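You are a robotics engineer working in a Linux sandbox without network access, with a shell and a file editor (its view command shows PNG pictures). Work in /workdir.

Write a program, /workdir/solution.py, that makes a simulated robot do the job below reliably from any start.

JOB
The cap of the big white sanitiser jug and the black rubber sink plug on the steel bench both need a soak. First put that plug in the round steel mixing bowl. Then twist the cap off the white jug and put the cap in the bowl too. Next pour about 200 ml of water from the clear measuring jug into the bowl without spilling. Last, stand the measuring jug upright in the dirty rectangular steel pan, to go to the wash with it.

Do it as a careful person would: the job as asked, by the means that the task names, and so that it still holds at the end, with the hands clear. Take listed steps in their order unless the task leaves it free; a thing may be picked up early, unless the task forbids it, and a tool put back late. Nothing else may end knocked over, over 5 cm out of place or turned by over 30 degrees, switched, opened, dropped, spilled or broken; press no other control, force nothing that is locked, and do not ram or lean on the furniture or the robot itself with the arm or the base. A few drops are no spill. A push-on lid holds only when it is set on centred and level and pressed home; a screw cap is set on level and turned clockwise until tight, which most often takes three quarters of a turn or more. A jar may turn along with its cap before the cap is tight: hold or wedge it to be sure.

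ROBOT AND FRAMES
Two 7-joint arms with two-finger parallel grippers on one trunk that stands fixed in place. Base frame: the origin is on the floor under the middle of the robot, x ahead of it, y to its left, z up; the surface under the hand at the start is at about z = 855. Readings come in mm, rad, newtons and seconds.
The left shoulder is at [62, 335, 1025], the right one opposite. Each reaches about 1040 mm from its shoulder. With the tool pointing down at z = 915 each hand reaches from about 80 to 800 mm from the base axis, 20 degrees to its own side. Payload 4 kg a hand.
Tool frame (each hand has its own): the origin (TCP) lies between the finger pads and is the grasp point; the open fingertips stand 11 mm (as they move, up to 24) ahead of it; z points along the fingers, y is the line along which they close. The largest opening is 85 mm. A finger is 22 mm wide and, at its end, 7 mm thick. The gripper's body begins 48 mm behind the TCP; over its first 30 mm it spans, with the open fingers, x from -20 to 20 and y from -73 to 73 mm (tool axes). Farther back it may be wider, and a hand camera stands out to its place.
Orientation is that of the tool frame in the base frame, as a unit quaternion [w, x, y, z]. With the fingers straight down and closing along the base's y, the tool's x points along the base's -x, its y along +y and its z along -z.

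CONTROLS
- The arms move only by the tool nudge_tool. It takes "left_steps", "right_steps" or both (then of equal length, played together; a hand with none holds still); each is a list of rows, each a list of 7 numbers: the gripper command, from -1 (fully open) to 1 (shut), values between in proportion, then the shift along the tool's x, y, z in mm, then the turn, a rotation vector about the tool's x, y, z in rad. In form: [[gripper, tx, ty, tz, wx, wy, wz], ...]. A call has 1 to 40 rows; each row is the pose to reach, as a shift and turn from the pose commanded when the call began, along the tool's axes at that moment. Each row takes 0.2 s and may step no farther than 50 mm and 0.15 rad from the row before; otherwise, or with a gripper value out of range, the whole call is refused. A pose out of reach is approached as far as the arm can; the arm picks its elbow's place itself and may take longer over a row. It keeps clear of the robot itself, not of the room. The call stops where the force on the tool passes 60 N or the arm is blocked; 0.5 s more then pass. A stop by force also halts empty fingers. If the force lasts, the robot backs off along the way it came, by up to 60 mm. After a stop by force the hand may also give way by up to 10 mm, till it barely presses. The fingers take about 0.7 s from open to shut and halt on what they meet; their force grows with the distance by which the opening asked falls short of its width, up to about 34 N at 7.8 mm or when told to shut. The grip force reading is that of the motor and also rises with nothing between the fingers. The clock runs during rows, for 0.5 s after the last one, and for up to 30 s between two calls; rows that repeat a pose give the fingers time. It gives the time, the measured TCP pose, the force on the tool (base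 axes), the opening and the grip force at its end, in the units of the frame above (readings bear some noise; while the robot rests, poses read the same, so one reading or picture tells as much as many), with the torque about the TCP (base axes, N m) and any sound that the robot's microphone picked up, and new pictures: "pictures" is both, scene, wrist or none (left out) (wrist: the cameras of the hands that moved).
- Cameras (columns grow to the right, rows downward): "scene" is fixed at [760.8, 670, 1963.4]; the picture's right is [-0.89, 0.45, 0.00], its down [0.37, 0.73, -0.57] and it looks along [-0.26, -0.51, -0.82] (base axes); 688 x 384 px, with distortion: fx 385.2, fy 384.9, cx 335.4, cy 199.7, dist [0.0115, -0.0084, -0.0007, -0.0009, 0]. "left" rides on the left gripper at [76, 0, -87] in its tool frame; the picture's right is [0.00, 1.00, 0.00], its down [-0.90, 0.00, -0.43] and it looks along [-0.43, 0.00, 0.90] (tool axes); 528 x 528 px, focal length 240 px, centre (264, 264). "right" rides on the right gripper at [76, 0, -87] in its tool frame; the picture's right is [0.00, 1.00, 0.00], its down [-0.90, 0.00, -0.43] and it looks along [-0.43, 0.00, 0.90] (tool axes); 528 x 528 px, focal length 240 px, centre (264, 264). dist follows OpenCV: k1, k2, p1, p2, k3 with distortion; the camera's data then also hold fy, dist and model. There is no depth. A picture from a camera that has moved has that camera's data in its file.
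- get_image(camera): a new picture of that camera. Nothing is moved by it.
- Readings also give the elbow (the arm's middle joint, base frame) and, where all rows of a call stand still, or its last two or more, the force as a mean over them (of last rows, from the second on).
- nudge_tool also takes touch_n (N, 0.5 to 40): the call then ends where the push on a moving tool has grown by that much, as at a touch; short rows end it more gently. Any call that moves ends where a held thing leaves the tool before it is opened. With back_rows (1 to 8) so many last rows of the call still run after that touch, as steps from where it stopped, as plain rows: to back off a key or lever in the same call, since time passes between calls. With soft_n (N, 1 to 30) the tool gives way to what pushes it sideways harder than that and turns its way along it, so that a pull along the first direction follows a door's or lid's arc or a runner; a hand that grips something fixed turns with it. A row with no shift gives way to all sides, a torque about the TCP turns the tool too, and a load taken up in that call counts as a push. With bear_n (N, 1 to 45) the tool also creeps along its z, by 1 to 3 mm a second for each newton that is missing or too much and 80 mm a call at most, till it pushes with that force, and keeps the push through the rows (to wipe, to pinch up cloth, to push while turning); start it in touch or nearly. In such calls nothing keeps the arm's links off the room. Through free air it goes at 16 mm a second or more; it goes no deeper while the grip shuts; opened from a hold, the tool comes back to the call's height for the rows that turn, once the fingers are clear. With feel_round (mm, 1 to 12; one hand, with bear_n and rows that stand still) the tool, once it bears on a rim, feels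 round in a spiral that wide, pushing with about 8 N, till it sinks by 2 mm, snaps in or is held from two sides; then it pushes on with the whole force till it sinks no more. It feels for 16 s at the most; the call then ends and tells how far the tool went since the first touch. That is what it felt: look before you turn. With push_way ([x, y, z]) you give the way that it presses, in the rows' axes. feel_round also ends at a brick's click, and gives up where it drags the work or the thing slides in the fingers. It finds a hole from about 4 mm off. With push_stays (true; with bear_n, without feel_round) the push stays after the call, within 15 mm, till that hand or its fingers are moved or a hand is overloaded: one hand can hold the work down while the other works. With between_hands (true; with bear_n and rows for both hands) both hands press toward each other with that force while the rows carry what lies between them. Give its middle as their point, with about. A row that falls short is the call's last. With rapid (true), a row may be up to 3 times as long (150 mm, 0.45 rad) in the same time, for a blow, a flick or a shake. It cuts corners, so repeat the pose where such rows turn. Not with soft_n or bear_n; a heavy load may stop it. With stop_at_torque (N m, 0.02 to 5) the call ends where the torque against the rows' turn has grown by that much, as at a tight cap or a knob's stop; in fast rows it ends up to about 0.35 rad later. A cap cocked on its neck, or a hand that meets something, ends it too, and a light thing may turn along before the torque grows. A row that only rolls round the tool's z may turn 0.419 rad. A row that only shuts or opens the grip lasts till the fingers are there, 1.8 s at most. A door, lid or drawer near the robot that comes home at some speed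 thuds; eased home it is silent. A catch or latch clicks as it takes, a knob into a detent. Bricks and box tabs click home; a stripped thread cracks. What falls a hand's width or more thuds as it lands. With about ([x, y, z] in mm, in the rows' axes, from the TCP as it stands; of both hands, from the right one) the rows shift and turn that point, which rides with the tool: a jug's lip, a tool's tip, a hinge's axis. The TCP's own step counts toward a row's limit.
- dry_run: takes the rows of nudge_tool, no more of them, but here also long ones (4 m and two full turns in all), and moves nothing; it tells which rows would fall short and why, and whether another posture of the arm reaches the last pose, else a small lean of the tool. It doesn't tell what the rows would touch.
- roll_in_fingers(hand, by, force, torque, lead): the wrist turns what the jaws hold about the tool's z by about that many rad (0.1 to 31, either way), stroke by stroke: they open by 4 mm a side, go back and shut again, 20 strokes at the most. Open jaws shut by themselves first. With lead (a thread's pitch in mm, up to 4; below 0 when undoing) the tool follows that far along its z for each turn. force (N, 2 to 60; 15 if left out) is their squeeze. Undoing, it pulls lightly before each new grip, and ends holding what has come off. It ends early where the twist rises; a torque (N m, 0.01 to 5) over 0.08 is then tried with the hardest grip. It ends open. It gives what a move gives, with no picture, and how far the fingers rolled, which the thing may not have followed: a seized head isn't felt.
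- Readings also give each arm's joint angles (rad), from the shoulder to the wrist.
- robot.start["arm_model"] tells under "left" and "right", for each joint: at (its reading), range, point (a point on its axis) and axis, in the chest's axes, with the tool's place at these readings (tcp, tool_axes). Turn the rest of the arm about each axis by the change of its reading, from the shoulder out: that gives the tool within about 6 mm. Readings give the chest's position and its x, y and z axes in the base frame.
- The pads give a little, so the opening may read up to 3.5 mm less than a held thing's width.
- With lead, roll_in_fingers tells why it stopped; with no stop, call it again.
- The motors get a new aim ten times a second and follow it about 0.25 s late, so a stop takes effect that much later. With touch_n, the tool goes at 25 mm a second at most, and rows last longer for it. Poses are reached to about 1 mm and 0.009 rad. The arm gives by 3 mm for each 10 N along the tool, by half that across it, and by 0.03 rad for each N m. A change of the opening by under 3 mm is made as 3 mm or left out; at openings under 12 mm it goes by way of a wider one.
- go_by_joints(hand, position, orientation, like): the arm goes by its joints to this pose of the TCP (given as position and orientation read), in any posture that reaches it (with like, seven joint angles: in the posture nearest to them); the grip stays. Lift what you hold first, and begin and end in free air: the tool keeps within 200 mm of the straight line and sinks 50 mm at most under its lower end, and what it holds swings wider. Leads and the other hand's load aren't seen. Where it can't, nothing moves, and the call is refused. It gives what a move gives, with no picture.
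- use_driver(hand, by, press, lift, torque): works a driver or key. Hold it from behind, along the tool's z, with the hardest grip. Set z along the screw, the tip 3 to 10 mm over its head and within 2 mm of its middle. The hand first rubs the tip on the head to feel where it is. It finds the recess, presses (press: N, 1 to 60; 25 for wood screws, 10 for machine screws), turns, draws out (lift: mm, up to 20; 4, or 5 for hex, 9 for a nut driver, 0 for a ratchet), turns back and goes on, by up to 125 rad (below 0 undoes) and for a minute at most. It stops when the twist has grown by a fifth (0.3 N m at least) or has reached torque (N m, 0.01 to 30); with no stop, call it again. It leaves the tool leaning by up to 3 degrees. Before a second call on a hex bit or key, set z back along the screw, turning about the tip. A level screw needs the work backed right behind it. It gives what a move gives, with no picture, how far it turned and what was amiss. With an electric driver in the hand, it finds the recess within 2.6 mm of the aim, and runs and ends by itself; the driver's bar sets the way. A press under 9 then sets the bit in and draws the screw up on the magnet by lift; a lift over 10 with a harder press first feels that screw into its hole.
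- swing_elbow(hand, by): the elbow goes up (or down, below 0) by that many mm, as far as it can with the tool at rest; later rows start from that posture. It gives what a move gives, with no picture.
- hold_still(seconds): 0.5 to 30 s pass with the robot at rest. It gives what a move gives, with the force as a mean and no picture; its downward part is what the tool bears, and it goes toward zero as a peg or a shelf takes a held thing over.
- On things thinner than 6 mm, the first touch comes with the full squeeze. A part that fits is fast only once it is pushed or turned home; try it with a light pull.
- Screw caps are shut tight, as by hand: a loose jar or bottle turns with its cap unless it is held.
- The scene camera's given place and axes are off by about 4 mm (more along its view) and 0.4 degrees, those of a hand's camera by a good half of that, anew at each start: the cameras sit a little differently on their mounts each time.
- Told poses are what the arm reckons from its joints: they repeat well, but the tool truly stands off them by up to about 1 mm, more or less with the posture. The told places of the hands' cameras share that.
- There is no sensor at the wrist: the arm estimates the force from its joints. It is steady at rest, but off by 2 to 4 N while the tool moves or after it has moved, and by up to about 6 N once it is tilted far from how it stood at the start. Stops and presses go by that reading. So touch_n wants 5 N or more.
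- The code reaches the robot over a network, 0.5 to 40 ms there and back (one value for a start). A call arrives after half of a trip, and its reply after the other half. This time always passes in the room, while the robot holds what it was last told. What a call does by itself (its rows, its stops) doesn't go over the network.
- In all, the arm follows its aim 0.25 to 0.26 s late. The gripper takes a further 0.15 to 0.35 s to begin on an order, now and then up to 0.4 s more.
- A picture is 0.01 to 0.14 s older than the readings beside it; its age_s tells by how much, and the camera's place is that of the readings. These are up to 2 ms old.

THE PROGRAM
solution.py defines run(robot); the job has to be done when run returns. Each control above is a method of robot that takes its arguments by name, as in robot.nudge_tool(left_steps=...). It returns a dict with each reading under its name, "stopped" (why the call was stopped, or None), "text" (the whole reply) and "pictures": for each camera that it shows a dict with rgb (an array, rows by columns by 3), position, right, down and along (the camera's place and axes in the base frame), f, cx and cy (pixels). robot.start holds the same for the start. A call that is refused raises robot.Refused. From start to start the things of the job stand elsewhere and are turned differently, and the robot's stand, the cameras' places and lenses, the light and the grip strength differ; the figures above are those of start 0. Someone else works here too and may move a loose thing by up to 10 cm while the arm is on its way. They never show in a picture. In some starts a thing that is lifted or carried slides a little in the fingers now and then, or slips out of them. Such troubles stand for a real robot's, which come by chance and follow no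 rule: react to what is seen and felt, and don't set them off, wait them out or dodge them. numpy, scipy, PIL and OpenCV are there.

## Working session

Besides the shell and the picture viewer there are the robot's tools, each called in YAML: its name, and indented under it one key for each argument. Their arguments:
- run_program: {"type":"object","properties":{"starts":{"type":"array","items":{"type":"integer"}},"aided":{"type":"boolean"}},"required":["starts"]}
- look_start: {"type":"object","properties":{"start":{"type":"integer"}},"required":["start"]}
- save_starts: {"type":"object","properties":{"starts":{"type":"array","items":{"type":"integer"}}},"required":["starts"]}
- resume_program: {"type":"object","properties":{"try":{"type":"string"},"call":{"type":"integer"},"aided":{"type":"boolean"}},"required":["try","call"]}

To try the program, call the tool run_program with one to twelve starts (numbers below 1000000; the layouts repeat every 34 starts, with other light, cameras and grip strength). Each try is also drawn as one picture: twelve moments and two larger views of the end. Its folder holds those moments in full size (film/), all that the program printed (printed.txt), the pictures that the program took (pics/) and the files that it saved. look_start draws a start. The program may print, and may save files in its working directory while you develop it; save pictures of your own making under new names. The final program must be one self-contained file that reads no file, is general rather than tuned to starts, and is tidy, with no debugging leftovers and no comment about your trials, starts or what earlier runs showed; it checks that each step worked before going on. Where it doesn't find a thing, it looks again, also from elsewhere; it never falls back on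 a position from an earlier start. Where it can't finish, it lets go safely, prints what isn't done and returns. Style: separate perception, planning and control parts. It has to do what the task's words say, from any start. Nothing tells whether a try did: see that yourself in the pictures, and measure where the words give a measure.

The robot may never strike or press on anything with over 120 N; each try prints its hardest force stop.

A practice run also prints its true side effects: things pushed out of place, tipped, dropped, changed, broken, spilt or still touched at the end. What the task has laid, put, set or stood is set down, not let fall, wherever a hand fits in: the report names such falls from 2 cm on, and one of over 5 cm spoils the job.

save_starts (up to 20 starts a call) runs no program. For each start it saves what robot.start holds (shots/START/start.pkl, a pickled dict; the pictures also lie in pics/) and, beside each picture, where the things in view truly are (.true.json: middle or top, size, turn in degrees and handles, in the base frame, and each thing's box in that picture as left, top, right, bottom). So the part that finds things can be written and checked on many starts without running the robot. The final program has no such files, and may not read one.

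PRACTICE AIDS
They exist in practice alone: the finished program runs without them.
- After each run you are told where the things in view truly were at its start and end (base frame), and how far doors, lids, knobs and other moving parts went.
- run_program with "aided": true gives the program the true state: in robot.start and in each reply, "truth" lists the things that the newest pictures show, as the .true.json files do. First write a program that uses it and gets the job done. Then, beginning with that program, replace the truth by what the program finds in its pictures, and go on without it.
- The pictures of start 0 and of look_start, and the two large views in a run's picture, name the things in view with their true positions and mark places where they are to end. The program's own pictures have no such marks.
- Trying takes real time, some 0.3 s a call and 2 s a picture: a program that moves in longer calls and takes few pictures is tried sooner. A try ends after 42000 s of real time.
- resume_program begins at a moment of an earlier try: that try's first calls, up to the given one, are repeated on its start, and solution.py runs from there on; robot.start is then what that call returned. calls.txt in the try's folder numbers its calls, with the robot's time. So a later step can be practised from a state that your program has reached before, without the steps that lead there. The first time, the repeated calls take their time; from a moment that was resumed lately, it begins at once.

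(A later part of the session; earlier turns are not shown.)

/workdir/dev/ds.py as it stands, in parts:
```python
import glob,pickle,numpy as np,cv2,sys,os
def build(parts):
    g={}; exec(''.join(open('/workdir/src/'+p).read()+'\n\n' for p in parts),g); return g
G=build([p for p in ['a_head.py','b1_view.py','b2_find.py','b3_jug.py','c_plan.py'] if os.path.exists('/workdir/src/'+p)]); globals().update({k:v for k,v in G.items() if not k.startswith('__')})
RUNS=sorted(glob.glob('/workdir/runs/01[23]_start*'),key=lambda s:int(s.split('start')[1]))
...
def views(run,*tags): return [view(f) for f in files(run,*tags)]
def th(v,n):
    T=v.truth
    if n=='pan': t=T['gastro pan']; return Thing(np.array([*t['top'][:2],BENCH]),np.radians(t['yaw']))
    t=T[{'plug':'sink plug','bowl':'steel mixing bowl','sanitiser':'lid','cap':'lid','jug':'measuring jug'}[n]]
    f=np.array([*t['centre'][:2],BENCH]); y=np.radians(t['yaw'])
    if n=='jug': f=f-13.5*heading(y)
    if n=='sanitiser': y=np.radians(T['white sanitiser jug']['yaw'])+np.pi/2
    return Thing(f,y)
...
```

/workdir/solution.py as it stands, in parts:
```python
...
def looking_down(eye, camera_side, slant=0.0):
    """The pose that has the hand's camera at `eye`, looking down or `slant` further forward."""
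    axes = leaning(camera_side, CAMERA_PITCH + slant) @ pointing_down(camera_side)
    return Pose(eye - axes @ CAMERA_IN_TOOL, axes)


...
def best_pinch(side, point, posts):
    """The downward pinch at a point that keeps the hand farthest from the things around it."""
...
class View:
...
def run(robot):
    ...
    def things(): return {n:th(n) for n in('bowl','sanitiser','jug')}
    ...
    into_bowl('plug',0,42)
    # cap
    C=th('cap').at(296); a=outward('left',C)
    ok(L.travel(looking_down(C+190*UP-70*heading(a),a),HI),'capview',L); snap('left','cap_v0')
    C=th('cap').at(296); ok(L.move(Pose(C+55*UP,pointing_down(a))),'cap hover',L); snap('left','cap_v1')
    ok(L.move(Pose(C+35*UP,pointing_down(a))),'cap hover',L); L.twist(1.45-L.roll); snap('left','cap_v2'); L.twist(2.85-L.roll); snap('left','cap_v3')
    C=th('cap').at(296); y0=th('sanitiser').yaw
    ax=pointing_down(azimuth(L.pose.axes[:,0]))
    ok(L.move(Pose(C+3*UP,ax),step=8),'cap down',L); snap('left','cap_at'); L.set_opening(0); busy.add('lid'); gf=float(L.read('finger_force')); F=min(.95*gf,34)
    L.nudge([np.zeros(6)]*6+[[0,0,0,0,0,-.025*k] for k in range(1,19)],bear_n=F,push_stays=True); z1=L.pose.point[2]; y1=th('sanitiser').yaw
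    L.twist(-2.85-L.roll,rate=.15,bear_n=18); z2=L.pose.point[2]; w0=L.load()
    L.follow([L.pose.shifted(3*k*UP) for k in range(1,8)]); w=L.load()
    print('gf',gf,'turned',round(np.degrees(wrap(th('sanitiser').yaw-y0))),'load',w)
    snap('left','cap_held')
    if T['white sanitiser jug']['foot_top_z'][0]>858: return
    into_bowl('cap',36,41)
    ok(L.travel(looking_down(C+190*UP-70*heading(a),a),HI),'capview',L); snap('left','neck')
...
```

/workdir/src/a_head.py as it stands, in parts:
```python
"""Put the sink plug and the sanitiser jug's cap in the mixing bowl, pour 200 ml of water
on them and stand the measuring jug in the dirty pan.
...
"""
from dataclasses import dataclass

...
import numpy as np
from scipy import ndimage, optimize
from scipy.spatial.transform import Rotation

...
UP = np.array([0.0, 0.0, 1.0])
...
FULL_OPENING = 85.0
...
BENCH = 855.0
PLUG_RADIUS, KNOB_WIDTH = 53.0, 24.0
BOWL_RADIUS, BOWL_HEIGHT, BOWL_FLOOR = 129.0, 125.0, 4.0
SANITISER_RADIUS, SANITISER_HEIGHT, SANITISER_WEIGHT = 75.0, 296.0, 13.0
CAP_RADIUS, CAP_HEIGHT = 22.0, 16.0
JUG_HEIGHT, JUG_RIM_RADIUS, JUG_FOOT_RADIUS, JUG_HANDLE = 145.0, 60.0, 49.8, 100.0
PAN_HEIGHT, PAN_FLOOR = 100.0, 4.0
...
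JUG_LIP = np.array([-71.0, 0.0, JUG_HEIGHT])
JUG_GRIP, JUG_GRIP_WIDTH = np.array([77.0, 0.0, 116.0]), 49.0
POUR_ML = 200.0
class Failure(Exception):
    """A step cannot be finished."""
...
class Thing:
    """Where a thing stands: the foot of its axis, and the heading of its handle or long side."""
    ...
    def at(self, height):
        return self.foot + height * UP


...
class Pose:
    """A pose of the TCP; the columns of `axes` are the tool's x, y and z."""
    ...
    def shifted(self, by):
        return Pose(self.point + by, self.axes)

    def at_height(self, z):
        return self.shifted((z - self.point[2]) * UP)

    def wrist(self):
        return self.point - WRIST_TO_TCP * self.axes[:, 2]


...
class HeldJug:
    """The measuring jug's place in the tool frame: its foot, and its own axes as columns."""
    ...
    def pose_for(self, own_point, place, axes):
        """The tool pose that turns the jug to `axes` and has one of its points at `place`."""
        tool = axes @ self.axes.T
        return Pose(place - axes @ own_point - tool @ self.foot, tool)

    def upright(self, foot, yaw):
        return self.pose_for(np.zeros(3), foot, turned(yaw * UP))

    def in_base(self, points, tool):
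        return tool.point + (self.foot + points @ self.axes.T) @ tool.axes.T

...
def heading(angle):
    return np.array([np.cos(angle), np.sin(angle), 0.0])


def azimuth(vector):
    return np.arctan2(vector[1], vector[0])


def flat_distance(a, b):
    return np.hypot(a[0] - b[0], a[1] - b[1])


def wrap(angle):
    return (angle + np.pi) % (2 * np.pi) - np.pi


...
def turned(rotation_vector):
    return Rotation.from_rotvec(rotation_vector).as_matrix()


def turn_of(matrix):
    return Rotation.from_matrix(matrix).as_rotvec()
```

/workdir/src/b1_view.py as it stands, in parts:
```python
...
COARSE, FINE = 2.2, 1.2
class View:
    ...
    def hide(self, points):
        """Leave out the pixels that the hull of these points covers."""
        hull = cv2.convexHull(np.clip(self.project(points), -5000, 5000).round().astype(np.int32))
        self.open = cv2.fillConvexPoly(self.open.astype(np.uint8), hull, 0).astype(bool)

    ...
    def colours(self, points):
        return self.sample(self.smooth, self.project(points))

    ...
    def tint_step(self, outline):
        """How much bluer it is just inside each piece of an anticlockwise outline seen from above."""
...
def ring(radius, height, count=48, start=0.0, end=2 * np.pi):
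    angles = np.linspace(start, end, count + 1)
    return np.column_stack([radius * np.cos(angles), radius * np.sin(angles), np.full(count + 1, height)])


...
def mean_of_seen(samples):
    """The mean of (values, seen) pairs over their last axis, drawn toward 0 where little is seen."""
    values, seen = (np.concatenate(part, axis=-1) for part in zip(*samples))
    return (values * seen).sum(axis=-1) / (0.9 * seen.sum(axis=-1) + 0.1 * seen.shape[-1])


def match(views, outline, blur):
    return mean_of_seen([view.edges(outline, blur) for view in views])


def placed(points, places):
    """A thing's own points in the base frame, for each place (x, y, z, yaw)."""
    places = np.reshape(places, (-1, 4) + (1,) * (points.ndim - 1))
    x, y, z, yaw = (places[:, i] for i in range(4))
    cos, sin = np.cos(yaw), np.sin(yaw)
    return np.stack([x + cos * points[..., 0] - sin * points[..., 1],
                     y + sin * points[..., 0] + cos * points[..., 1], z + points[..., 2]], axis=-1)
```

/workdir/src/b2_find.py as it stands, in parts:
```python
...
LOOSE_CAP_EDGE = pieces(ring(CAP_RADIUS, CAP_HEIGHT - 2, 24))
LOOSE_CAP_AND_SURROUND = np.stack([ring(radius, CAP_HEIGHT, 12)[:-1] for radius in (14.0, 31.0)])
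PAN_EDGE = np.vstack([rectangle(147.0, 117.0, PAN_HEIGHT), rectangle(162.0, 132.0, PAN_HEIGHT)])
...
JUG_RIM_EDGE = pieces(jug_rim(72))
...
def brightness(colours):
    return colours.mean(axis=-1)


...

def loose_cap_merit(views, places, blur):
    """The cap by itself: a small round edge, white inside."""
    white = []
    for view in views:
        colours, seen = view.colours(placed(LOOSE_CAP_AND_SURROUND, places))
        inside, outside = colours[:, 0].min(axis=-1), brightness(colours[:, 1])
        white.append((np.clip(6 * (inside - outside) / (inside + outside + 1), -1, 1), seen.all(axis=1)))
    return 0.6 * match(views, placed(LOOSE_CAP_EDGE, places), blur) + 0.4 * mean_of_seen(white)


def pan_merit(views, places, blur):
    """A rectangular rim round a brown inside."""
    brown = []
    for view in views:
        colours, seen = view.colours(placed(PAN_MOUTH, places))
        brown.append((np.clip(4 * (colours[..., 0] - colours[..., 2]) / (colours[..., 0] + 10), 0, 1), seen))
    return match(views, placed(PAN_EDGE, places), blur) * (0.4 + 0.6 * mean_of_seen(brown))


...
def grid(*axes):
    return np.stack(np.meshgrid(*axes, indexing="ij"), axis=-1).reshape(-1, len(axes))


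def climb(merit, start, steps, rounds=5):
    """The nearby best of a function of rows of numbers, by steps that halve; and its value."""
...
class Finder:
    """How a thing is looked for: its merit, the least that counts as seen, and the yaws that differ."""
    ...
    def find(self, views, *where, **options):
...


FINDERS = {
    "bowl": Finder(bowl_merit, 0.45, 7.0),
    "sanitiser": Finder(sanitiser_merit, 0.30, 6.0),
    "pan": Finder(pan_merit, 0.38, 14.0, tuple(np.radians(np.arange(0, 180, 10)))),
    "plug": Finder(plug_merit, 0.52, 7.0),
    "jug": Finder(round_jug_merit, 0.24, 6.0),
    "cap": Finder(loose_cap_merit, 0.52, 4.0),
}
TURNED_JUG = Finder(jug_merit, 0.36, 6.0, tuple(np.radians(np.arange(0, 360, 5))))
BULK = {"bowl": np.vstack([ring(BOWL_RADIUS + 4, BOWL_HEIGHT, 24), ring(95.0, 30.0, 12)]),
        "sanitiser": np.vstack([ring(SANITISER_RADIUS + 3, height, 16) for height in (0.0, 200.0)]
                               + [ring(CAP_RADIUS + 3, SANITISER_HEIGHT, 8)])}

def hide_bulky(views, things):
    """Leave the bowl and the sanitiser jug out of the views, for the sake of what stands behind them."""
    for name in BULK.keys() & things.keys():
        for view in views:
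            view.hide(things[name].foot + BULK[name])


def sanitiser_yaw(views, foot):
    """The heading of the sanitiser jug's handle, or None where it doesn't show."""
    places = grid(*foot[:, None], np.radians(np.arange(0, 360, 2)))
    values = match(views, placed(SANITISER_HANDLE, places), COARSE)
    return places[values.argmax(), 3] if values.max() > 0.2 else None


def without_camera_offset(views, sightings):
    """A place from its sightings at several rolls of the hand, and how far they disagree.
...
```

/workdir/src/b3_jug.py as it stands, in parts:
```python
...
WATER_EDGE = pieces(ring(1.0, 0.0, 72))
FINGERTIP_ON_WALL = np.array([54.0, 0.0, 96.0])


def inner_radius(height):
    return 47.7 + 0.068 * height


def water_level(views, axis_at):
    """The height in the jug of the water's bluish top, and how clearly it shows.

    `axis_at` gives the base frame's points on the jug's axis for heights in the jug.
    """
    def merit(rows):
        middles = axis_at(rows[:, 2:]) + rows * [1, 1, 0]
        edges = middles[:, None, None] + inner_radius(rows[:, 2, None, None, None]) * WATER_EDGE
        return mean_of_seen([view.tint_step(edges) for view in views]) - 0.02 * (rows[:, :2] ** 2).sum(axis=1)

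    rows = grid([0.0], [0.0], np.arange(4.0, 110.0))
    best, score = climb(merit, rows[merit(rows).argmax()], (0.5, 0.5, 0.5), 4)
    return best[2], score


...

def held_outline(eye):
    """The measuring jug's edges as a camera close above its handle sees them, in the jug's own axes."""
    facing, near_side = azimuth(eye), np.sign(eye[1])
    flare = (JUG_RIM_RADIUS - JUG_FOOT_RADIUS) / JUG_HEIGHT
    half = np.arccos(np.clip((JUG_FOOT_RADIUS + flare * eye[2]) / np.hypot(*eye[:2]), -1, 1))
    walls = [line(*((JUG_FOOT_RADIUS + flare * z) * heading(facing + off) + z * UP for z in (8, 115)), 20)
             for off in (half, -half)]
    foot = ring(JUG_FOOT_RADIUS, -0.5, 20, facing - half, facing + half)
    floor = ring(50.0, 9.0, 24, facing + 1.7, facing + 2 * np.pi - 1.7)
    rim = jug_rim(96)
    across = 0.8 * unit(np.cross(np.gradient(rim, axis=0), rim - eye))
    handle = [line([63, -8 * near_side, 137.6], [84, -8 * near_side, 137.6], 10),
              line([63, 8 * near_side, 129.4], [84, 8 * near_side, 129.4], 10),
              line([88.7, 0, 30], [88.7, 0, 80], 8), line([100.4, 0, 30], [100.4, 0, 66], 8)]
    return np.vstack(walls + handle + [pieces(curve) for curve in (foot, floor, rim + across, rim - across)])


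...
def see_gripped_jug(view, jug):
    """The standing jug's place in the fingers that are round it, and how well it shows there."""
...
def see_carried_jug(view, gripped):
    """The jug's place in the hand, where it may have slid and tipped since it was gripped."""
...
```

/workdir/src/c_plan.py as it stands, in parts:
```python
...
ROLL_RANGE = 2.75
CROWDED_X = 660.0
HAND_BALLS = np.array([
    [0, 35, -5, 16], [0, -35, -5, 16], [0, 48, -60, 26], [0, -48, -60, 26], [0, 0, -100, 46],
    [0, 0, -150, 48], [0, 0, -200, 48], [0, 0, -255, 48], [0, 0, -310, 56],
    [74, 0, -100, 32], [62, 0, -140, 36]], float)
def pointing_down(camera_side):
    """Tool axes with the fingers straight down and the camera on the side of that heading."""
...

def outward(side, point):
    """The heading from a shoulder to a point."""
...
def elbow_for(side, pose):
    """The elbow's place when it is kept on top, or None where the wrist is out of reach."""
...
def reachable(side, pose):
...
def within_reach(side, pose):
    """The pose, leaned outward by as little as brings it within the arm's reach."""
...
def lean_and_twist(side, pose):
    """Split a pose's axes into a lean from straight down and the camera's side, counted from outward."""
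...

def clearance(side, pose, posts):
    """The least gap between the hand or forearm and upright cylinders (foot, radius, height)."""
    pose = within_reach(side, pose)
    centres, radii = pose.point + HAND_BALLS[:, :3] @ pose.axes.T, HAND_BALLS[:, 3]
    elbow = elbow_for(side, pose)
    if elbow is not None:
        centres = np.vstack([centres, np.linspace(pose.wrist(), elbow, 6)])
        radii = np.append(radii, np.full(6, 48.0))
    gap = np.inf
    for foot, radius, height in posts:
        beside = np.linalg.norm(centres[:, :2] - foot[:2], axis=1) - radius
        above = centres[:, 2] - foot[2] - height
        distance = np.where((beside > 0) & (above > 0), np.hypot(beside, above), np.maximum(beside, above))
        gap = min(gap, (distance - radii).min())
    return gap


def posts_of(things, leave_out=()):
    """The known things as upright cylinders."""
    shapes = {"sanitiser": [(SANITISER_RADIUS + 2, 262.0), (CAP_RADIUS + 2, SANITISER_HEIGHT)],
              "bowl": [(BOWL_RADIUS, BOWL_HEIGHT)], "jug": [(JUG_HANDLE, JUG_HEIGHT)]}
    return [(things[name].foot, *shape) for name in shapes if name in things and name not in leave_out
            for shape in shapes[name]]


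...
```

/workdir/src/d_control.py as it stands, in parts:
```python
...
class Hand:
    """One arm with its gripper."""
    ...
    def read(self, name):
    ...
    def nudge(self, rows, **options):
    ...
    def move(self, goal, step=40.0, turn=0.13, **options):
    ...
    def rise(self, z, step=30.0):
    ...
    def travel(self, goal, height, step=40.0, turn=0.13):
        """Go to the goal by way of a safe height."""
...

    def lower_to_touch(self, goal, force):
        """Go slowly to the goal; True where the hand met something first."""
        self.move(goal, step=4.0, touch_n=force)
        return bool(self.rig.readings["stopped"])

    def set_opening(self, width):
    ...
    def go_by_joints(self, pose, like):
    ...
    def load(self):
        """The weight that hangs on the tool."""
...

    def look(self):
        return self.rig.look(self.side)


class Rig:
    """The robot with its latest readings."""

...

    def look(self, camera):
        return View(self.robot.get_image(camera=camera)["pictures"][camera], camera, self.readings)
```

```bash
cd /workdir; python - <<'E'
s=open('src/b2_find.py').read()
a=s.index("def loose_cap_merit"); b=s.index("def pan_merit")
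s=s[:a]+'''def loose_cap_merit(views, places, blur):
    """The cap by itself: a small round edge, evenly white inside."""
    white = []
    for view in views:
        face, face_seen = view.colours(placed(LOOSE_CAP_FACE, places))
        surround, seen = view.colours(placed(LOOSE_CAP_SURROUND, places))
        inside, outside = face.min(axis=(1, 2))[:, None], brightness(surround)
        white.append((np.clip(6 * (inside - outside) / (inside + outside + 1), 0, 1), seen & face_seen.all(axis=1)[:, None]))
    return match(views, placed(LOOSE_CAP_EDGE, places), blur) * (0.4 + 0.6 * mean_of_seen(white))


'''+s[b:]
s=s.replace("LOOSE_CAP_AND_SURROUND = np.stack([ring(radius, CAP_HEIGHT, 12)[:-1] for radius in (14.0, 31.0)])","LOOSE_CAP_FACE = np.vstack([ring(radius, CAP_HEIGHT, 8)[:-1] for radius in (6.0, 14.0)])\nLOOSE_CAP_SURROUND = ring(CAP_RADIUS + 9, CAP_HEIGHT, 12)[:-1]")
open('src/b2_find.py','w').write(s)
s=open('src/b3_jug.py').read()
a=s.index("def water_level"); b=s.index("def held_outline")
s=s[:a]+'''def water_merit(views, discs):
    """How clearly the water's bluish top shows as each level disc (x, y, z, radius)."""
    edges = discs[:, None, None, :3] + discs[:, 3, None, None, None] * WATER_EDGE
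    return mean_of_seen([view.tint_step(edges) for view in views])


def standing_level(views, jug):
    """The water's height in the standing jug, from views to either side of it, and how clearly it shows."""
    rim, _ = climb(lambda rows: match(views, placed(JUG_RIM_EDGE, rows), FINE), [*jug.foot, jug.yaw], (1, 1, 2, 0.02))
    discs = np.array([[*(rim[:3] + level * UP), inner_radius(level)] for level in np.arange(4.0, 110.0)])
    disc, score = climb(lambda rows: water_merit(views, rows), discs[water_merit(views, discs).argmax()], (1, 1, 1, 0.5))
    return disc[2] - rim[2], score


def held_level(view, held):
    """The water's height in the jug that hangs upright in the hand, and how clearly it shows."""
    def merit(rows):
        middles = held.in_base(rows[:, 2:] * UP, view.tool) + rows * [1, 1, 0]
        discs = np.column_stack([middles, inner_radius(rows[:, 2])])
        return water_merit([view], discs) - 0.02 * (rows[:, :2] ** 2).sum(axis=1)

    rows = grid([0.0], [0.0], np.arange(4.0, 110.0))
    best, score = climb(merit, rows[merit(rows).argmax()], (0.5, 0.5, 0.5), 4)
    return best[2], score


'''+s[b:]
open('src/b3_jug.py','w').write(s)
E
cat > src/c2_pour.py <<'E'
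def jug_pinch(jug):
    """The pinch on the measuring jug, with the camera on the side that twists the wrist least."""
    point = jug.at(JUG_GRIP[2]) + JUG_GRIP[0] * heading(jug.yaw)
    poses = [Pose(point, pointing_down(jug.yaw + quarter)) for quarter in (np.pi / 2, -np.pi / 2)]
    return min(poses, key=lambda pose: abs(lean_and_twist("right", pose)[1]))


JUG_INNER_FLOOR = 5.0
CARRY_TILT = np.radians(38)
LIP_SHORT_OF_MIDDLE, RIM_GAP = 60.0, 14.0
JUG_SKIN = np.vstack([np.linspace(ring(JUG_FOOT_RADIUS, 0.0, 36), ring(JUG_RIM_RADIUS, JUG_HEIGHT, 36), 30).reshape(-1, 3),
                      np.linspace([-57.0, 0.0, 105.0], JUG_LIP, 10)])


def volume_at(level):
    """The water in the upright jug."""
    return np.pi * inner_radius((level + JUG_INNER_FLOOR) / 2) ** 2 * (level - JUG_INNER_FLOOR) / 1000


def volume_kept(tilt):
    """The water that the jug keeps when it is tipped so far."""
    heights = np.arange(JUG_INNER_FLOOR + 0.5, JUG_HEIGHT)
    radii = inner_radius(heights)
    wet = np.clip(((JUG_HEIGHT - heights) / np.tan(tilt) - 60.0) / radii, -1, 1)
    return (radii ** 2 * (np.arccos(-wet) + wet * np.sqrt(1 - wet ** 2))).sum() / 1000


def tilt_keeping(volume):
    tilts = np.radians(np.arange(89.0, 20.0, -0.5))
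    return np.interp(volume, [volume_kept(tilt) for tilt in tilts], tilts)


def pouring(held, bowl, yaw, tilt):
    """The tool pose with the jug tipped over the bowl, its lip as low as its body's way over the rim allows."""
    axes = turned(yaw * UP) @ turned([0.0, -tilt, 0.0])
    lip = LIP_SHORT_OF_MIDDLE * heading(yaw)
    skin = lip + (JUG_SKIN - JUG_LIP) @ axes.T
    off_rim = np.abs(np.hypot(skin[:, 0], skin[:, 1]) - (BOWL_RADIUS - 3))
    over = np.sqrt(np.maximum((RIM_GAP + 4) ** 2 - off_rim ** 2, 0)) - 4
    height = BOWL_HEIGHT + max((over - skin[:, 2])[off_rim < RIM_GAP + 4].max(), RIM_GAP)
    return held.pose_for(JUG_LIP, bowl.foot + lip + height * UP, axes)


def pouring_yaw(held, bowl, posts):
    """The handle's heading for the pour: away from the shoulder, as far as the room round the bowl allows."""
    def merit(off):
        yaw = outward("right", bowl.foot) + off
        poses = [pouring(held, bowl, yaw, tilt) for tilt in (CARRY_TILT, 1.05, 1.4)]
        skin = np.vstack([held.in_base(JUG_SKIN[::7], pose) for pose in poses])
        gap = min([clearance("right", pose, posts) for pose in poses] + [gap_to_posts(skin, 0.0, posts)])
        twist = max(abs(lean_and_twist("right", pose)[1]) for pose in poses)
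        out_of_reach = sum(not reachable("right", pose) for pose in poses)
        return (min(gap, 70.0) - 0.7 * max(skin[:, 0].max() - BACK_OF_BENCH, 0) - 10 * abs(off)
                - 200 * max(twist - 2.2, 0) - 100 * out_of_reach)

    return outward("right", bowl.foot) + max(np.radians(np.arange(-50, 51, 5)), key=merit)
E
python - <<'E'
s=open('/workdir/src/c_plan.py').read()
a=s.index("def clearance"); b=s.index("def posts_of")
s=s[:a]+'''def gap_to_posts(centres, radii, posts):
    """The least gap between balls and upright cylinders (foot, radius, height)."""
    gap = np.inf
    for foot, radius, height in posts:
        beside = np.linalg.norm(centres[:, :2] - foot[:2], axis=1) - radius
        above = centres[:, 2] - foot[2] - height
        distance = np.where((beside > 0) & (above > 0), np.hypot(beside, above), np.maximum(beside, above))
        gap = min(gap, (distance - radii).min())
    return gap


def clearance(side, pose, posts):
    """The least gap between the hand or the forearm and the posts."""
    pose = within_reach(side, pose)
    centres, radii = pose.point + HAND_BALLS[:, :3] @ pose.axes.T, HAND_BALLS[:, 3]
    elbow = elbow_for(side, pose)
    if elbow is not None:
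        centres = np.vstack([centres, np.linspace(pose.wrist(), elbow, 6)])
        radii = np.append(radii, np.full(6, 48.0))
    return gap_to_posts(centres, radii, posts)


'''+s[b:]
s=s.replace("CROWDED_X = 660.0\n","CROWDED_X, BACK_OF_BENCH = 660.0, 770.0\n")
open('/workdir/src/c_plan.py','w').write(s)
s=open('/workdir/dev/ds.py').read().replace("'c_plan.py']","'c_plan.py','c2_pour.py']"); open('/workdir/dev/ds.py','w').write(s)
E
cd dev; cat > t15.py <<'E'
from ds import *
print([(d,round(volume_kept(np.radians(d)))) for d in range(50,88,4)], volume_at(37.5), volume_at(49))
for run in RUNS[:8]:
    v=views(run,'plug_in')[0]; B=th(v,'bowl').foot; o=f"{FINDERS['cap'].best([v],B,80,z=BENCH+11).score:.2f}"
    v=views(run,'cap_in')[0]; t=FINDERS['cap'].best([v],B,80,z=BENCH+11); print(o,f"{t.score:.2f} {flat_distance(t.foot,th(v,'cap').foot):.0f}",end=' | ')
print()
import json
for s in range(34):
    T={}
    for f in glob.glob(f'../shots/{s}/**/*.true.json',recursive=True):
        j=json.load(open(f)); T.update({t['name']:t for t in (j if isinstance(j,list) else j.get('things',j.get('truth',[])))})
    class v: truth=T
    try: K={n:th(v,n) for n in('bowl','sanitiser','jug')}
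    except KeyError as e: print(s,'missing',e); continue
    p=jug_pinch(K['jug']); held=HeldJug(p.axes.T@(K['jug'].foot-p.point),p.axes.T@turned(K['jug'].yaw*UP)); posts=posts_of(K,('bowl','jug'))
    y=pouring_yaw(held,K['bowl'],posts); P=[pouring(held,K['bowl'],y,np.radians(d)) for d in(38,57,70,80)]; sk=np.vstack([held.in_base(JUG_SKIN,q) for q in P])
    print(s,round(np.degrees(y-outward('right',K['bowl'].foot))),'gap',round(gap_to_posts(sk,0,posts)),'x',round(sk[:,0].max()),'tw',round(np.degrees(lean_and_twist('right',P[-1])[1])),''.join('RX'[not reachable('right',q)] for q in P),end=' ; ')
print([round(held.in_base(JUG_LIP,q)[2]-BENCH) for q in P])
E
python t15.py
```

```text
[(50, 569), (54, 480), (58, 390), (62, 304), (66, 226), (70, 157), (74, 97), (78, 48), (82, 12), (86, 0)] 246.59934145801978 339.191076715914
0.40 0.78 2 | 0.52 0.84 3 | 0.43 0.49 4 | 0.47 0.81 2 | 0.51 0.90 2 | 0.52 0.77 2 | 0.58 0.86 3 | 0.38 0.47 3 | 
0 0 gap 144 x 709 tw -90 RRRR ; 1 10 gap 147 x 766 tw 99 XRRR ; 2 0 gap 233 x 680 tw 90 RRRR ; 3 0 gap 162 x 707 tw 90 RRRR ; 4 0 gap 216 x 678 tw 90 RRRR ; 5 -15 gap 84 x 662 tw -103 RRRR ; 6 30 gap 154 x 764 tw -64 XRRR ; 7 25 gap 70 x 764 tw -69 RRRR ; 8 0 gap 148 x 648 tw 90 RRRR ; 9 -20 gap 79 x 667 tw 73 RRRR ; 10 0 gap 98 x 739 tw 90 RRRR ; 11 0 gap 153 x 746 tw -90 RRRR ; 12 0 gap 95 x 580 tw 90 RRRR ; 13 -5 gap 72 x 675 tw 86 RRRR ; 14 0 gap 116 x 737 tw 90 RRRR ; 15 -15 gap 72 x 812 tw -103 XRRR ; 16 -20 gap 77 x 640 tw -106 RRRR ; 17 0 gap 116 x 620 tw -90 RRRR ; 18 -5 gap 86 x 672 tw 86 RRRR ; 19 0 gap 115 x 717 tw -90 XRRR ; 20 0 gap 157 x 730 tw -90 XRRR ; 21 -5 gap 82 x 630 tw -94 RRRR ; 22 0 gap 133 x 684 tw -90 RRRR ; 23 -5 gap 81 x 709 tw 86 RRRR ; 24 0 gap 112 x 743 tw -90 RRRR ; 25 0 gap 113 x 617 tw 90 RRRR ; 26 0 gap 138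 x 735 tw 90 XRRR ; 27 0 gap 79 x 702 tw -90 RRRR ; 28 0 gap 216 x 731 tw 90 XRRR ; 29 -15 gap 82 x 620 tw 77 RRRR ; 30 0 gap 101 x 674 tw 90 RRRR ; 31 -5 gap 80 x 716 tw -94 XRRR ; 32 0 gap 91 x 709 tw -90 RRRR ; 33 0 gap 72 x 615 tw 90 RRRR ; [205, 165, 147, 139]
```

```bash
cd /workdir; sed -i 's/"cap": Finder(loose_cap_merit, 0.52, 4.0)/"cap": Finder(loose_cap_merit, 0.62, 4.0)/' src/b2_find.py
python - <<'E'
s=open('src/d_control.py').read()
s=s.replace('''    def look(self):
        return self.rig.look(self.side)
''','''    def look(self):
        """A picture by the hand's camera, once the arm has come to rest."""
        self.rig.call("hold_still", seconds=0.5)
        picture = self.rig.robot.get_image(camera=self.side)["pictures"][self.side]
        return View(picture, self.pose, self.read("opening"))
''')
s=s[:s.index("\n    def look(self, camera):")]
s=s.replace('''    def lower_to_touch(self, goal, force):
        """Go slowly to the goal; True where the hand met something first."""
        self.move(goal, step=4.0, touch_n=force)
        return bool(self.rig.readings["stopped"])
''','''    def lower_to_touch(self, goal, force):
        """Go slowly to the goal, or until the hand meets something; how far above the goal it ends."""
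        self.move(goal, step=4.0, touch_n=force)
        return self.pose.point[2] - goal.point[2]
''')
open('src/d_control.py','w').write(s)
s=open('src/c2_pour.py').read()
s=s.replace('''def pouring_yaw(''','''def entry(held, bowl, yaw, steepest):
    """The least tilt at which the arm can bring the jug in over the bowl's rim, and the pose for that."""
    for tilt in np.append(np.arange(CARRY_TILT, steepest, 0.02), steepest):
        pose = pouring(held, bowl, yaw, tilt)
        lowest = held.in_base(JUG_SKIN, pose)[:, 2].min()
        pose = pose.shifted((BENCH + BOWL_HEIGHT + 2 * RIM_GAP - lowest) * UP)
        if reachable("right", pose):
            break
    return tilt, pose


def pouring_yaw(''').replace("for tilt in (CARRY_TILT, 1.05, 1.4)]","for tilt in (0.8, 1.05, 1.4)]")
open('src/c2_pour.py','w').write(s)
E
cat > src/e_job.py <<'E'
# ======================================================================================
# The job
# ======================================================================================

TRIES = 5
TRANSIT = 1225.0
ELBOW_UP = (0.0, -0.3, 0.0, 1.3, 0.0, 1.6, 0.0)
LOOKOUTS = np.array([[340, 440, 1420], [400, 190, 1400], [470, 600, 1370], [480, 330, 1350], [340, 50, 1380]], float)
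CALLED = {"plug": "the sink plug", "cap": "the cap", "bowl": "the mixing bowl", "sanitiser": "the sanitiser jug",
          "jug": "the measuring jug", "pan": "the pan"}


@dataclass
class Small:
    """How a small thing is handled: the TCP's height over its foot, its width, and its spot in the bowl."""
    grip_height: float
    width: float
    tolerance: float
    off_middle: float
    lies_on: float


SMALL = {"plug": Small(38.0, 19.0, 8.0, 0.0, BOWL_FLOOR), "cap": Small(25.0, 44.0, 4.0, 36.0, 11.0)}


def require(done, what):
    if not done:
        raise Failure(what)


class Bench:
    """What is known of the things on the bench, and the looking for them."""

    def __init__(self, rig):
        self.rig, self.things = rig, {}

    def __getitem__(self, name):
        return self.things[name]

    def posts(self, *leave_out):
        return posts_of(self.things, leave_out)

    @staticmethod
    def lookout(hand, number):
        eye = LOOKOUTS[number] * [1, hand.roll_sign, 1]
        return looking_down(eye, 0.5 * outward(hand.side, eye) * (number > 0))

    def park(self, hand):
        require(hand.travel(self.lookout(hand, 0), TRANSIT), f"the {hand.side} hand could not get clear")

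    def survey(self, names, hands, not_at=()):
        """Look over the whole bench for things, from more places while one is missing."""
        views, missing = [], list(names)
        for numbers in ((1, 0), (2, 3, 4, 0)):
            for hand in hands:
                for number in numbers:
                    if hand.travel(self.lookout(hand, number), TRANSIT):
                        views.append(hand.look())
            for name in list(missing):
                shown = views if name in BULK or name == "pan" else without_bulk(views, self.things)
                thing = FINDERS[name].find(shown, keep_off=not_at)
                if thing:
                    self.things[name] = thing
                    missing.remove(name)
            if not missing:
                return
        raise Failure(" and ".join(CALLED[name] for name in missing) + " could not be found")

    def moved(self, name, views):
        """Update a thing's place from views of it; how far it has moved, infinite where it isn't seen."""
        before = self.things[name].foot
        thing = FINDERS[name].find(views, before)
        if not thing:
            return np.inf
        self.things[name] = thing
        return flat_distance(thing.foot, before)

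    def stays(self, name, hand, tolerance):
        """Whether the hand's camera sees the thing where it was; where it is not seen, it is searched for."""
        distance = self.moved(name, [hand.look()])
        if distance == np.inf:
            self.survey([name], [hand])
        return distance < tolerance


class SmallThings:
    """The left hand's work: the plug and the cap."""

    def __init__(self, bench, hand):
        self.bench, self.hand = bench, hand
        self.holding = None
        self.free_spot = None

    def holds(self, name):
        return self.hand.holds(SMALL[name].width, SMALL[name].tolerance)

    def take(self, name):
        """Shut the fingers on the thing; True where it is between them."""
        self.hand.set_opening(0)
        self.holding = name if self.holds(name) else None
        return self.holds(name)

    def release(self):
        self.hand.set_opening(min(max(self.hand.read("opening"), KNOB_WIDTH) + 14, FULL_OPENING))
        self.holding = None

    def pick_up(self, name):
        """Lift the thing off the bench."""
        bench, hand, small = self.bench, self.hand, SMALL[name]
        for _ in range(TRIES):
            pinch = best_pinch("left", bench[name].at(small.grip_height), bench.posts())
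            require(hand.travel(pinch.at_height(TRANSIT), TRANSIT), f"{CALLED[name]} is out of reach")
            view = hand.look()
            if max(bench.moved(other, [view]) % np.inf for other in (name, "sanitiser")) > 15:
                continue
            require(hand.move(pinch.shifted(70 * UP)), f"the way to {CALLED[name]} is blocked")
            hand.set_opening(small.width + 36)
            if not bench.stays(name, hand, 15):
                continue
            pinch = Pose(bench[name].at(small.grip_height), pinch.axes)
            hand.move(pinch.shifted(40 * UP))
            if hand.lower_to_touch(pinch, 8) < 6 and bench.moved(name, [hand.look()]) < 7:
                self.free_spot = bench[name].foot
                if self.take(name) and hand.rise(pinch.point[2] + 60) and self.holds(name):
                    return
                self.let_go()
                hand.set_opening(small.width + 36)
            hand.rise(pinch.point[2] + 70)
        raise Failure(f"{CALLED[name]} could not be picked up")

    def set_in_bowl(self, name):
        """Carry the held thing to the bowl and set it down there, unless it slips out on the way."""
        bench, hand, small = self.bench, self.hand, SMALL[name]

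        def spot():
            toward = outward("left", bench["bowl"].foot)
            point = bench["bowl"].at(small.lies_on + small.grip_height + 2) - small.off_middle * heading(toward)
            return Pose(point, pointing_down(toward))

        for _ in range(TRIES):
            arrived = hand.travel(spot().at_height(BENCH + 205), TRANSIT, step=30)
            if not self.holds(name):
                return
            require(arrived, "the way to the bowl is blocked")
            if not bench.stays("bowl", hand, 15):
                continue
            hand.move(spot().at_height(BENCH + 190))
            if hand.lower_to_touch(spot(), 6) < 22:
                self.release()
                return
            hand.rise(BENCH + 205)
        raise Failure(f"{CALLED[name]} could not be set down in the bowl")

    def lies_in_bowl(self, name):
        bench, hand = self.bench, self.hand
        for back, aside in ((0, 0), (-50, 40), (30, -40)):
            toward = outward("left", bench["bowl"].foot)
            point = bench["bowl"].at(250) - back * heading(toward) + aside * heading(toward + np.pi / 2)
            hand.rise(point[2])
            require(hand.travel(Pose(point, pointing_down(toward)), TRANSIT), "the way to the bowl is blocked")
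            hand.set_opening(FULL_OPENING)
            view = hand.look()
            bench.moved("bowl", [view])
            thing = FINDERS[name].find([view], bench["bowl"].foot, 80, z=BENCH + SMALL[name].lies_on)
            if thing and flat_distance(thing.foot, bench["bowl"].foot) < 90:
                return True
        return False

    def deliver(self, name):
        """See the held thing into the bowl, and fetch it again where it has slipped out elsewhere."""
        for _ in range(TRIES):
            self.set_in_bowl(name)
            self.holding = None
            if self.lies_in_bowl(name):
                return
            self.bench.survey([name], [self.hand])
            self.pick_up(name)
        raise Failure(f"{CALLED[name]} did not stay in the hand")

    def centre_on_neck(self):
        """Hover over the sanitiser jug with the wrist wound up for unscrewing; the jug as it stands."""
        bench, hand = self.bench, self.hand
        for _ in range(TRIES):
            point = bench["sanitiser"].at(SANITISER_HEIGHT + 55)
            require(hand.travel(Pose(point, pointing_down(outward("left", point))), TRANSIT), "the cap is out of reach")
            views, sightings = [], []
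            for roll in (-0.3, 1.3, 2.85):
                hand.twist(roll - hand.roll)
                views.append(hand.look())
                if bench.moved("sanitiser", views[-1:]) > 15:
                    break
                sightings.append(bench["sanitiser"])
            if len(sightings) == 3:
                foot, misfit = without_camera_offset(views, sightings)
                if misfit < 2:
                    bench.things["sanitiser"] = Thing(foot, sanitiser_yaw(views, foot))
                    return bench["sanitiser"]
            elif bench.moved("sanitiser", views[-1:]) == np.inf:
                bench.survey(["sanitiser"], [hand])
        raise Failure("the sanitiser jug's neck could not be made out")

    def reach_round_neck(self, sanitiser, height):
        """Lower the open fingers round the neck; True where the jug is still there."""
        hand = self.hand
        grip = Pose(sanitiser.at(height), pointing_down(azimuth(hand.pose.axes[:, 0])))
        hand.move(grip.at_height(hand.pose.point[2]))
        return hand.lower_to_touch(grip, 8) < 4 and self.bench.moved("sanitiser", [hand.look()]) < 9

    def unscrew(self, extra_press):
        """One long stroke on the gripped cap, pressing the jug on the bench so that it doesn't turn along."""
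        hand = self.hand
        press = float(min(0.95 * hand.read("finger_force"), 34.0) + extra_press)
        start = hand.pose.point[2]
        hand.nudge([np.zeros(6)] * 6 + [[0, 0, 0, 0, 0, -0.025 * row] for row in range(1, 19)],
                   bear_n=press, push_stays=True)
        if hand.pose.point[2] < start - 18:
            return False
        hand.twist(-2.85 - hand.roll, rate=0.15, bear_n=18.0)
        seated = hand.pose
        hand.follow(seated.shifted(3 * row * UP) for row in range(1, 8))
        if hand.load() < SANITISER_WEIGHT / 2:
            return True
        hand.move(seated, step=3.0)
        return False

    def take_cap_off(self):
        """Twist the cap off and hold it; the heading that the jug's handle had."""
        first_yaw = None
        for attempt in range(TRIES):
            sanitiser = self.centre_on_neck()
            first_yaw = sanitiser.yaw if first_yaw is None else first_yaw
            if self.reach_round_neck(sanitiser, SANITISER_HEIGHT + 3) and self.take("cap"):
                self.holding = None
                turns_along = None not in (first_yaw, sanitiser.yaw) and abs(wrap(sanitiser.yaw - first_yaw)) > 0.4
                if self.unscrew(min(3.0 * attempt, 10.0) if turns_along else 0.0) and self.holds("cap"):
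                    self.holding = "cap"
                    return first_yaw
            self.hand.set_opening(FULL_OPENING)
            self.hand.rise(BENCH + SANITISER_HEIGHT + 55)
        raise Failure("the cap did not come off")

    def set_sanitiser_straight(self, yaw):
        """Turn the open jug back by its neck where it has turned along with the cap."""
        hand = self.hand
        for _ in range(3):
            sanitiser = self.centre_on_neck()
            if None in (yaw, sanitiser.yaw) or abs(wrap(yaw - sanitiser.yaw)) < np.radians(15):
                return
            turn = -wrap(yaw - sanitiser.yaw)
            hand.twist(-turn / 2 - hand.roll)
            if self.reach_round_neck(sanitiser, SANITISER_HEIGHT):
                hand.set_opening(0)
                hand.twist(turn, rate=0.1)
                hand.set_opening(FULL_OPENING)
            hand.rise(BENCH + SANITISER_HEIGHT + 55)
        print("The sanitiser jug may stand turned.")

    def plug_into_bowl(self):
        self.pick_up("plug")
        self.deliver("plug")

    def cap_into_bowl(self):
        yaw = self.take_cap_off()
        self.deliver("cap")
        self.set_sanitiser_straight(yaw)
        self.bench.park(self.hand)

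    def let_go(self):
        """Set down what the hand holds, where the bench is free."""
        hand, name = self.hand, self.holding
        if name and self.holds(name):
            spot = best_pinch("left", self.free_spot + SMALL[name].grip_height * UP, self.bench.posts())
            hand.travel(spot.shifted(60 * UP), TRANSIT)
            hand.lower_to_touch(spot, 6)
        self.release()


class MeasuringJug:
    """The right hand's work: the water and its jug."""

    def __init__(self, bench, hand):
        self.bench, self.hand = bench, hand
        self.gripped = self.held = self.level = None

    def inspect(self):
        """Look closely at the standing jug, for its handle and its water; True where both are made out."""
        bench, hand = self.bench, self.hand
        aim = bench["jug"].foot
        toward = outward("right", aim)
        views = []
        for back, aside, height in ((130, 0, 330), (45, 70, 315), (45, -70, 315)):
            eye = aim - back * heading(toward) + aside * heading(toward + np.pi / 2) + height * UP
            hand.rise(BENCH + 195)
            require(hand.move(looking_down(eye, toward)), "the measuring jug is out of reach")
            views.append(hand.look())
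        rough = FINDERS["jug"].find(views, aim)
        jug = rough and TURNED_JUG.find(views, rough.foot, 6)
        if not jug:
            if bench.moved("jug", views[-1:]) in (np.inf,) or flat_distance(bench["jug"].foot, aim) < 15:
                bench.survey(["jug"], [hand], not_at=[(aim, 40)])
            return False
        bench.things["jug"] = jug
        self.level, clearness = standing_level(views[1:], jug)
        return flat_distance(jug.foot, aim) < 20 and clearness > 0.25

    def pick_up(self):
        bench, hand = self.bench, self.hand
        for _ in range(TRIES):
            if not self.inspect():
                continue
            jug = bench["jug"]
            pinch = jug_pinch(jug)
            require(hand.move(pinch.shifted(80 * UP)), "the measuring jug is out of reach")
            hand.set_opening(70)
            if not TURNED_JUG.find([hand.look()], jug.foot, 6):
                continue
            if hand.lower_to_touch(pinch, 7) < 4 and see_gripped_jug(hand.look(), jug)[1] > HELD_CLEARLY:
                hand.set_opening(0)
                held, clearness = see_gripped_jug(hand.look(), jug)
                if hand.holds(JUG_GRIP_WIDTH, 3) and clearness > HELD_CLEARLY:
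                    self.gripped = self.held = held
                    return
                hand.set_opening(70)
            hand.rise(pinch.point[2] + 80, step=15)
        raise Failure("the measuring jug could not be picked up")

    def check_grip(self):
        """See how the jug sits in the fingers now; the view."""
        if not self.hand.holds(JUG_GRIP_WIDTH, 7):
            self.held = None
            raise Failure("the measuring jug slipped out of the hand")
        view = self.hand.look()
        held, clearness = see_carried_jug(view, self.gripped)
        if clearness > HELD_CLEARLY:
            self.held = held
        return view

    def carry(self, pose, step=20.0, turn=0.08):
        arrived = self.hand.move(pose, step, turn)
        view = self.check_grip()
        require(arrived, "the measuring jug's way is blocked")
        return view

    def handle_yaw(self):
        return azimuth(self.hand.pose.axes @ self.held.axes[:, 0])

    def hover(self, yaw):
        """Hold the jug upright over the place where it stood, above the bowl's rim; the view."""
        return self.carry(self.held.upright(self.bench["jug"].at(BOWL_HEIGHT + 35), yaw))

    def set_down(self, foot, yaw):
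        """Lower the jug till it stands; False, with the jug still held, where something is in the way."""
        goal = self.held.upright(foot, yaw)
        if self.hand.lower_to_touch(goal.shifted(-25 * UP), 6) > 25 + 12:
            return False
        self.hand.set_opening(68)
        self.held = None
        self.hand.rise(self.hand.pose.point[2] + 90, step=15)
        return True

    def lift(self):
        """Take the jug up, and anew where it has slid far down in the fingers."""
        for _ in range(TRIES):
            if not self.held:
                self.pick_up()
            self.hover(self.handle_yaw())
            if np.linalg.norm(self.held.foot - self.gripped.foot) < 22:
                return
            self.set_down(self.bench["jug"].foot, self.handle_yaw())

    def bring_over_bowl(self, steepest):
        """Hold the jug tipped over the bowl, short of spilling; its yaw and tilt."""
        bench = self.bench
        for _ in range(TRIES):
            yaw = pouring_yaw(self.held, bench["bowl"], bench.posts("bowl", "jug"))
            self.hover(yaw)
            tilt, pose = entry(self.held, bench["bowl"], yaw, steepest)
            view = self.carry(pose, turn=0.06)
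            if bench.moved("bowl", [view, self.bench.rig.left.look()]) < 15:
                return yaw, tilt
        raise Failure("the bowl could not be made out for the pour")

    def tip(self, yaw, start, end, rate):
        count = int(abs(end - start) / rate) + 1
        tilts = np.linspace(start, end, count + 1)[1:]
        return self.hand.follow(pouring(self.held, self.bench["bowl"], yaw, tilt) for tilt in tilts)

    def pour_to(self, last_tilt):
        """Tip the jug slowly as far as this tilt, and back."""
        first_drop = tilt_keeping(volume_at(self.level))
        yaw, carried = self.bring_over_bowl(first_drop - np.radians(9))
        brim = first_drop - np.radians(4)
        flowing = self.tip(yaw, carried, brim, np.radians(1.5))
        tilt = brim
        for aim in (last_tilt - np.radians(2.5), last_tilt, last_tilt):
            self.check_grip()
            tilt = self.held.tilt(self.hand.pose)
            if flowing and aim > tilt + np.radians(0.4):
                flowing = self.tip(yaw, tilt, aim, POUR_RATE)
        self.tip(yaw, self.held.tilt(self.hand.pose), carried, np.radians(3))
        self.hand.move(entry(self.held, self.bench["bowl"], yaw, carried)[1], 15, 0.06)
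        return self.hover(yaw)

    def pour(self):
        self.lift()
        keep = volume_at(self.level) - POUR_ML
        self.pour_to(tilt_keeping(keep))

    def stand_in_pan(self):
        bench, hand = self.bench, self.hand
        for _ in range(TRIES):
            yaw = outward("right", bench["pan"].foot) + np.pi
            above = self.held.upright(bench["pan"].at(BOWL_HEIGHT + 35) - 20 * heading(yaw), yaw)
            view = self.carry(above, 25, 0.1)
            distance = bench.moved("pan", [view])
            if distance == np.inf:
                bench.survey(["pan"], [hand])
            if distance > 25:
                continue
            foot = bench["pan"].at(PAN_FLOOR) - 20 * heading(yaw)
            if self.set_down(foot, yaw):
                break
            hand.rise(above.point[2], step=15)
        require(not self.held, "the measuring jug could not be set down in the pan")
        for back, aside in ((110, 0), (40, 80), (40, -80)):
            hand.move(looking_down(foot + back * heading(yaw) + aside * heading(yaw + np.pi / 2) + 350 * UP, yaw + np.pi))
            view = hand.look()
            jug = TURNED_JUG.find([view], foot, 24, z=foot[2])
            bench.moved("pan", [view])
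            if jug and flat_distance(jug.foot, bench["pan"].foot) < 85:
                return bench.park(hand)
        raise Failure("the measuring jug is not seen standing in the pan")

    def let_go(self):
        """Stand the held jug back where it stood."""
        if self.held:
            yaw = self.handle_yaw()
            self.hand.rise(BENCH + 290, step=15)
            self.hand.move(self.held.upright(self.bench["jug"].at(BOWL_HEIGHT + 35), yaw), 20, 0.08)
            self.set_down(self.bench["jug"].foot, yaw)


def run(robot):
    rig = Rig(robot)
    bench = Bench(rig)
    small, jug = SmallThings(bench, rig.left), MeasuringJug(bench, rig.right)

    def look_round():
        for hand in (rig.left, rig.right):
            try:
                hand.go_by_joints(bench.lookout(hand, 0), ELBOW_UP)
            except robot.Refused:
                bench.park(hand)
        bench.survey(["bowl", "sanitiser", "pan", "plug", "jug"], [rig.left, rig.right])

    steps = [("find the things", look_round), ("put the plug in the bowl", small.plug_into_bowl),
             ("put the cap in the bowl", small.cap_into_bowl), ("pour the water", jug.pour),
             ("stand the measuring jug in the pan", jug.stand_in_pan)]
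    for number, (_, step) in enumerate(steps):
        try:
            step()
        except (Failure, robot.Refused) as trouble:
            print(f"Stopped: {trouble}. Not done: " + "; ".join(what for what, _ in steps[number:]) + ".")
            for worker in (small, jug):
                worker.let_go()
                worker.hand.travel(bench.lookout(worker.hand, 0), TRANSIT)
            return
    print("Done.")
E
python - <<'E'
s=open('/workdir/src/b2_find.py').read()
a=s.index("def hide_bulky"); b=s.index("def sanitiser_yaw")
s=s[:a]+'''def without_bulk(views, things):
    """The views with the bowl and the sanitiser jug left out, for the sake of what stands behind them."""
    views = [copy.copy(view) for view in views]
    for name in BULK.keys() & things.keys():
        for view in views:
            view.hide(things[name].foot + BULK[name])
    return views


'''+s[b:]
open('/workdir/src/b2_find.py','w').write(s)
s=open('/workdir/src/a_head.py').read().replace("from dataclasses","import copy\nfrom dataclasses").replace("from scipy import ndimage, optimize\n",""); open('/workdir/src/a_head.py','w').write(s)
s=open('/workdir/src/b3_jug.py').read().replace("FINGERTIP_ON_WALL = np.array([54.0, 0.0, 96.0])\n","FINGERTIP_ON_WALL = np.array([54.0, 0.0, 96.0])\nHELD_CLEARLY = 0.36\n"); open('/workdir/src/b3_jug.py','w').write(s)
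s=open('/workdir/src/c2_pour.py').read().replace("CARRY_TILT = np.radians(38)\n","CARRY_TILT, POUR_RATE = np.radians(38), np.radians(0.5)\n"); open('/workdir/src/c2_pour.py','w').write(s)
s=open('/workdir/src/e_job.py').read()
s=s.replace("if max(bench.moved(other, [view]) % np.inf for other in (name, \"sanitiser\")) > 15:","if any([15 < bench.moved(other, [view]) < np.inf for other in (name, \"sanitiser\")]):")
s=s.replace('''            if bench.moved("jug", views[-1:]) in (np.inf,) or flat_distance(bench["jug"].foot, aim) < 15:
''','''            if not 15 < bench.moved("jug", views[-1:]) < np.inf:
''')
open('/workdir/src/e_job.py','w').write(s)
s=open('/workdir/dev/ds.py').read().replace("import glob,","from scipy import ndimage\nimport glob,"); open('/workdir/dev/ds.py','w').write(s)
E
cat > src/build.sh <<'E'
#!/bin/bash
# build.sh [dev tails...] -> solution.py
cd /workdir/src
python - "$@" <<'P'
import sys
parts=['a_head','b1_view','b2_find','b3_jug','c_plan','c2_pour','d_control','e_job']+sys.argv[1:]
open('../solution.py','w').write('\n\n\n'.join(open(p+'.py').read().strip('\n') for p in parts)+'\n')
P
cd ..; python -c "import solution"
E
chmod +x src/build.sh
cat > src/z_log.py <<'E'
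import pickle, sys, time
T, N, LOG = {}, [0], []
def note(rep):
    for t in rep.get('truth') or []: T[t['name']] = t
def P(*a):
    open('trace.txt', 'a').write(' '.join(str(np.round(x, 2)) if isinstance(x, (float, np.ndarray)) else str(x) for x in a) + '\n')
_call = Rig.call
def call(self, control, **a):
    if not T: note(self.robot.start)
    r = _call(self, control, **a); note(r)
    if r.get('stopped'): P('  stop', r['clock'], r['stopped'])
    return r
Rig.call = call
def look(self):
    self.rig.call("hold_still", seconds=0.5)
    r = self.rig.robot.get_image(camera=self.side); note(r); tag = sys._getframe(1).f_code.co_name
    if tag in ('<listcomp>', 'stays', 'check_grip'): tag = sys._getframe(2).f_code.co_name + '-' + tag
    pickle.dump({'pic': r['pictures'][self.side], 'truth': dict(T), 'cam': self.side, 'state': {k: v for k, v in self.rig.readings.items() if k not in ('pictures', 'truth', 'text')}}, open(f'v_{N[0]:03d}_{self.side}_{tag}.pkl', 'wb'))
    P('look', N[0], self.side, tag, self.rig.readings['clock']); N[0] += 1
    return View(r['pictures'][self.side], self.pose, self.read("opening"))
Hand.look = look
_best = Finder.best
def best(self, views, *a, **k):
    t = _best(self, views, *a, **k); P('  find', self.merit.__name__, t.foot, float(np.degrees(t.yaw)), float(t.score)); return t
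Finder.best = best
_fit = fit_held_jug
def fit_held_jug(view, held, *a):
    h, s = _fit(view, held, *a); P('  held', h.foot - held.foot, 'sag', float(np.degrees(turn_of(held.axes.T @ h.axes))[1]), 'tilt', float(np.degrees(h.tilt(view.tool))), 'true', T.get('measuring jug', {}).get('tilt'), float(s)); return h, s
_sl = standing_level
def standing_level(*a):
    r = _sl(*a); P('  level', float(r[0]), float(r[1])); return r
_follow = Hand.follow
def follow(self, path, **o):
    r = _follow(self, path, **o)
    if not r and 'touch_n' not in o: P('  short', self.side, self.pose.point, self.read('joint angles'), self.rig.readings['text'][:300])
    return r
Hand.follow = follow
E
cat > src/z_dump.py <<'E'
def run(robot):
    rig = Rig(robot); bench = Bench(rig); jug = MeasuringJug(bench, rig.right); R = rig.right
    for hand in (rig.left, rig.right): hand.go_by_joints(bench.lookout(hand, 0), ELBOW_UP)
    bench.survey(["bowl", "sanitiser", "pan", "plug", "jug"], [rig.left, rig.right])
    jug.lift(); v = jug.check_grip(); print('level', round(jug.level, 2), 'held', np.round(held_level(v, jug.held), 2), 'V', round(volume_at(jug.level)))
    B = bench['pan']; yaw = outward('right', B.foot); jug.hover(yaw)
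    tilt, pose = entry(jug.held, B, yaw, np.radians(47)); R.move(pose, 20, .06)
    R.follow(pouring(jug.held, B, yaw, t) for t in np.radians(list(np.arange(50, 104, 4.)) + [104] * 8))
E
src/build.sh z_log z_dump
```

```text
(no output)
```

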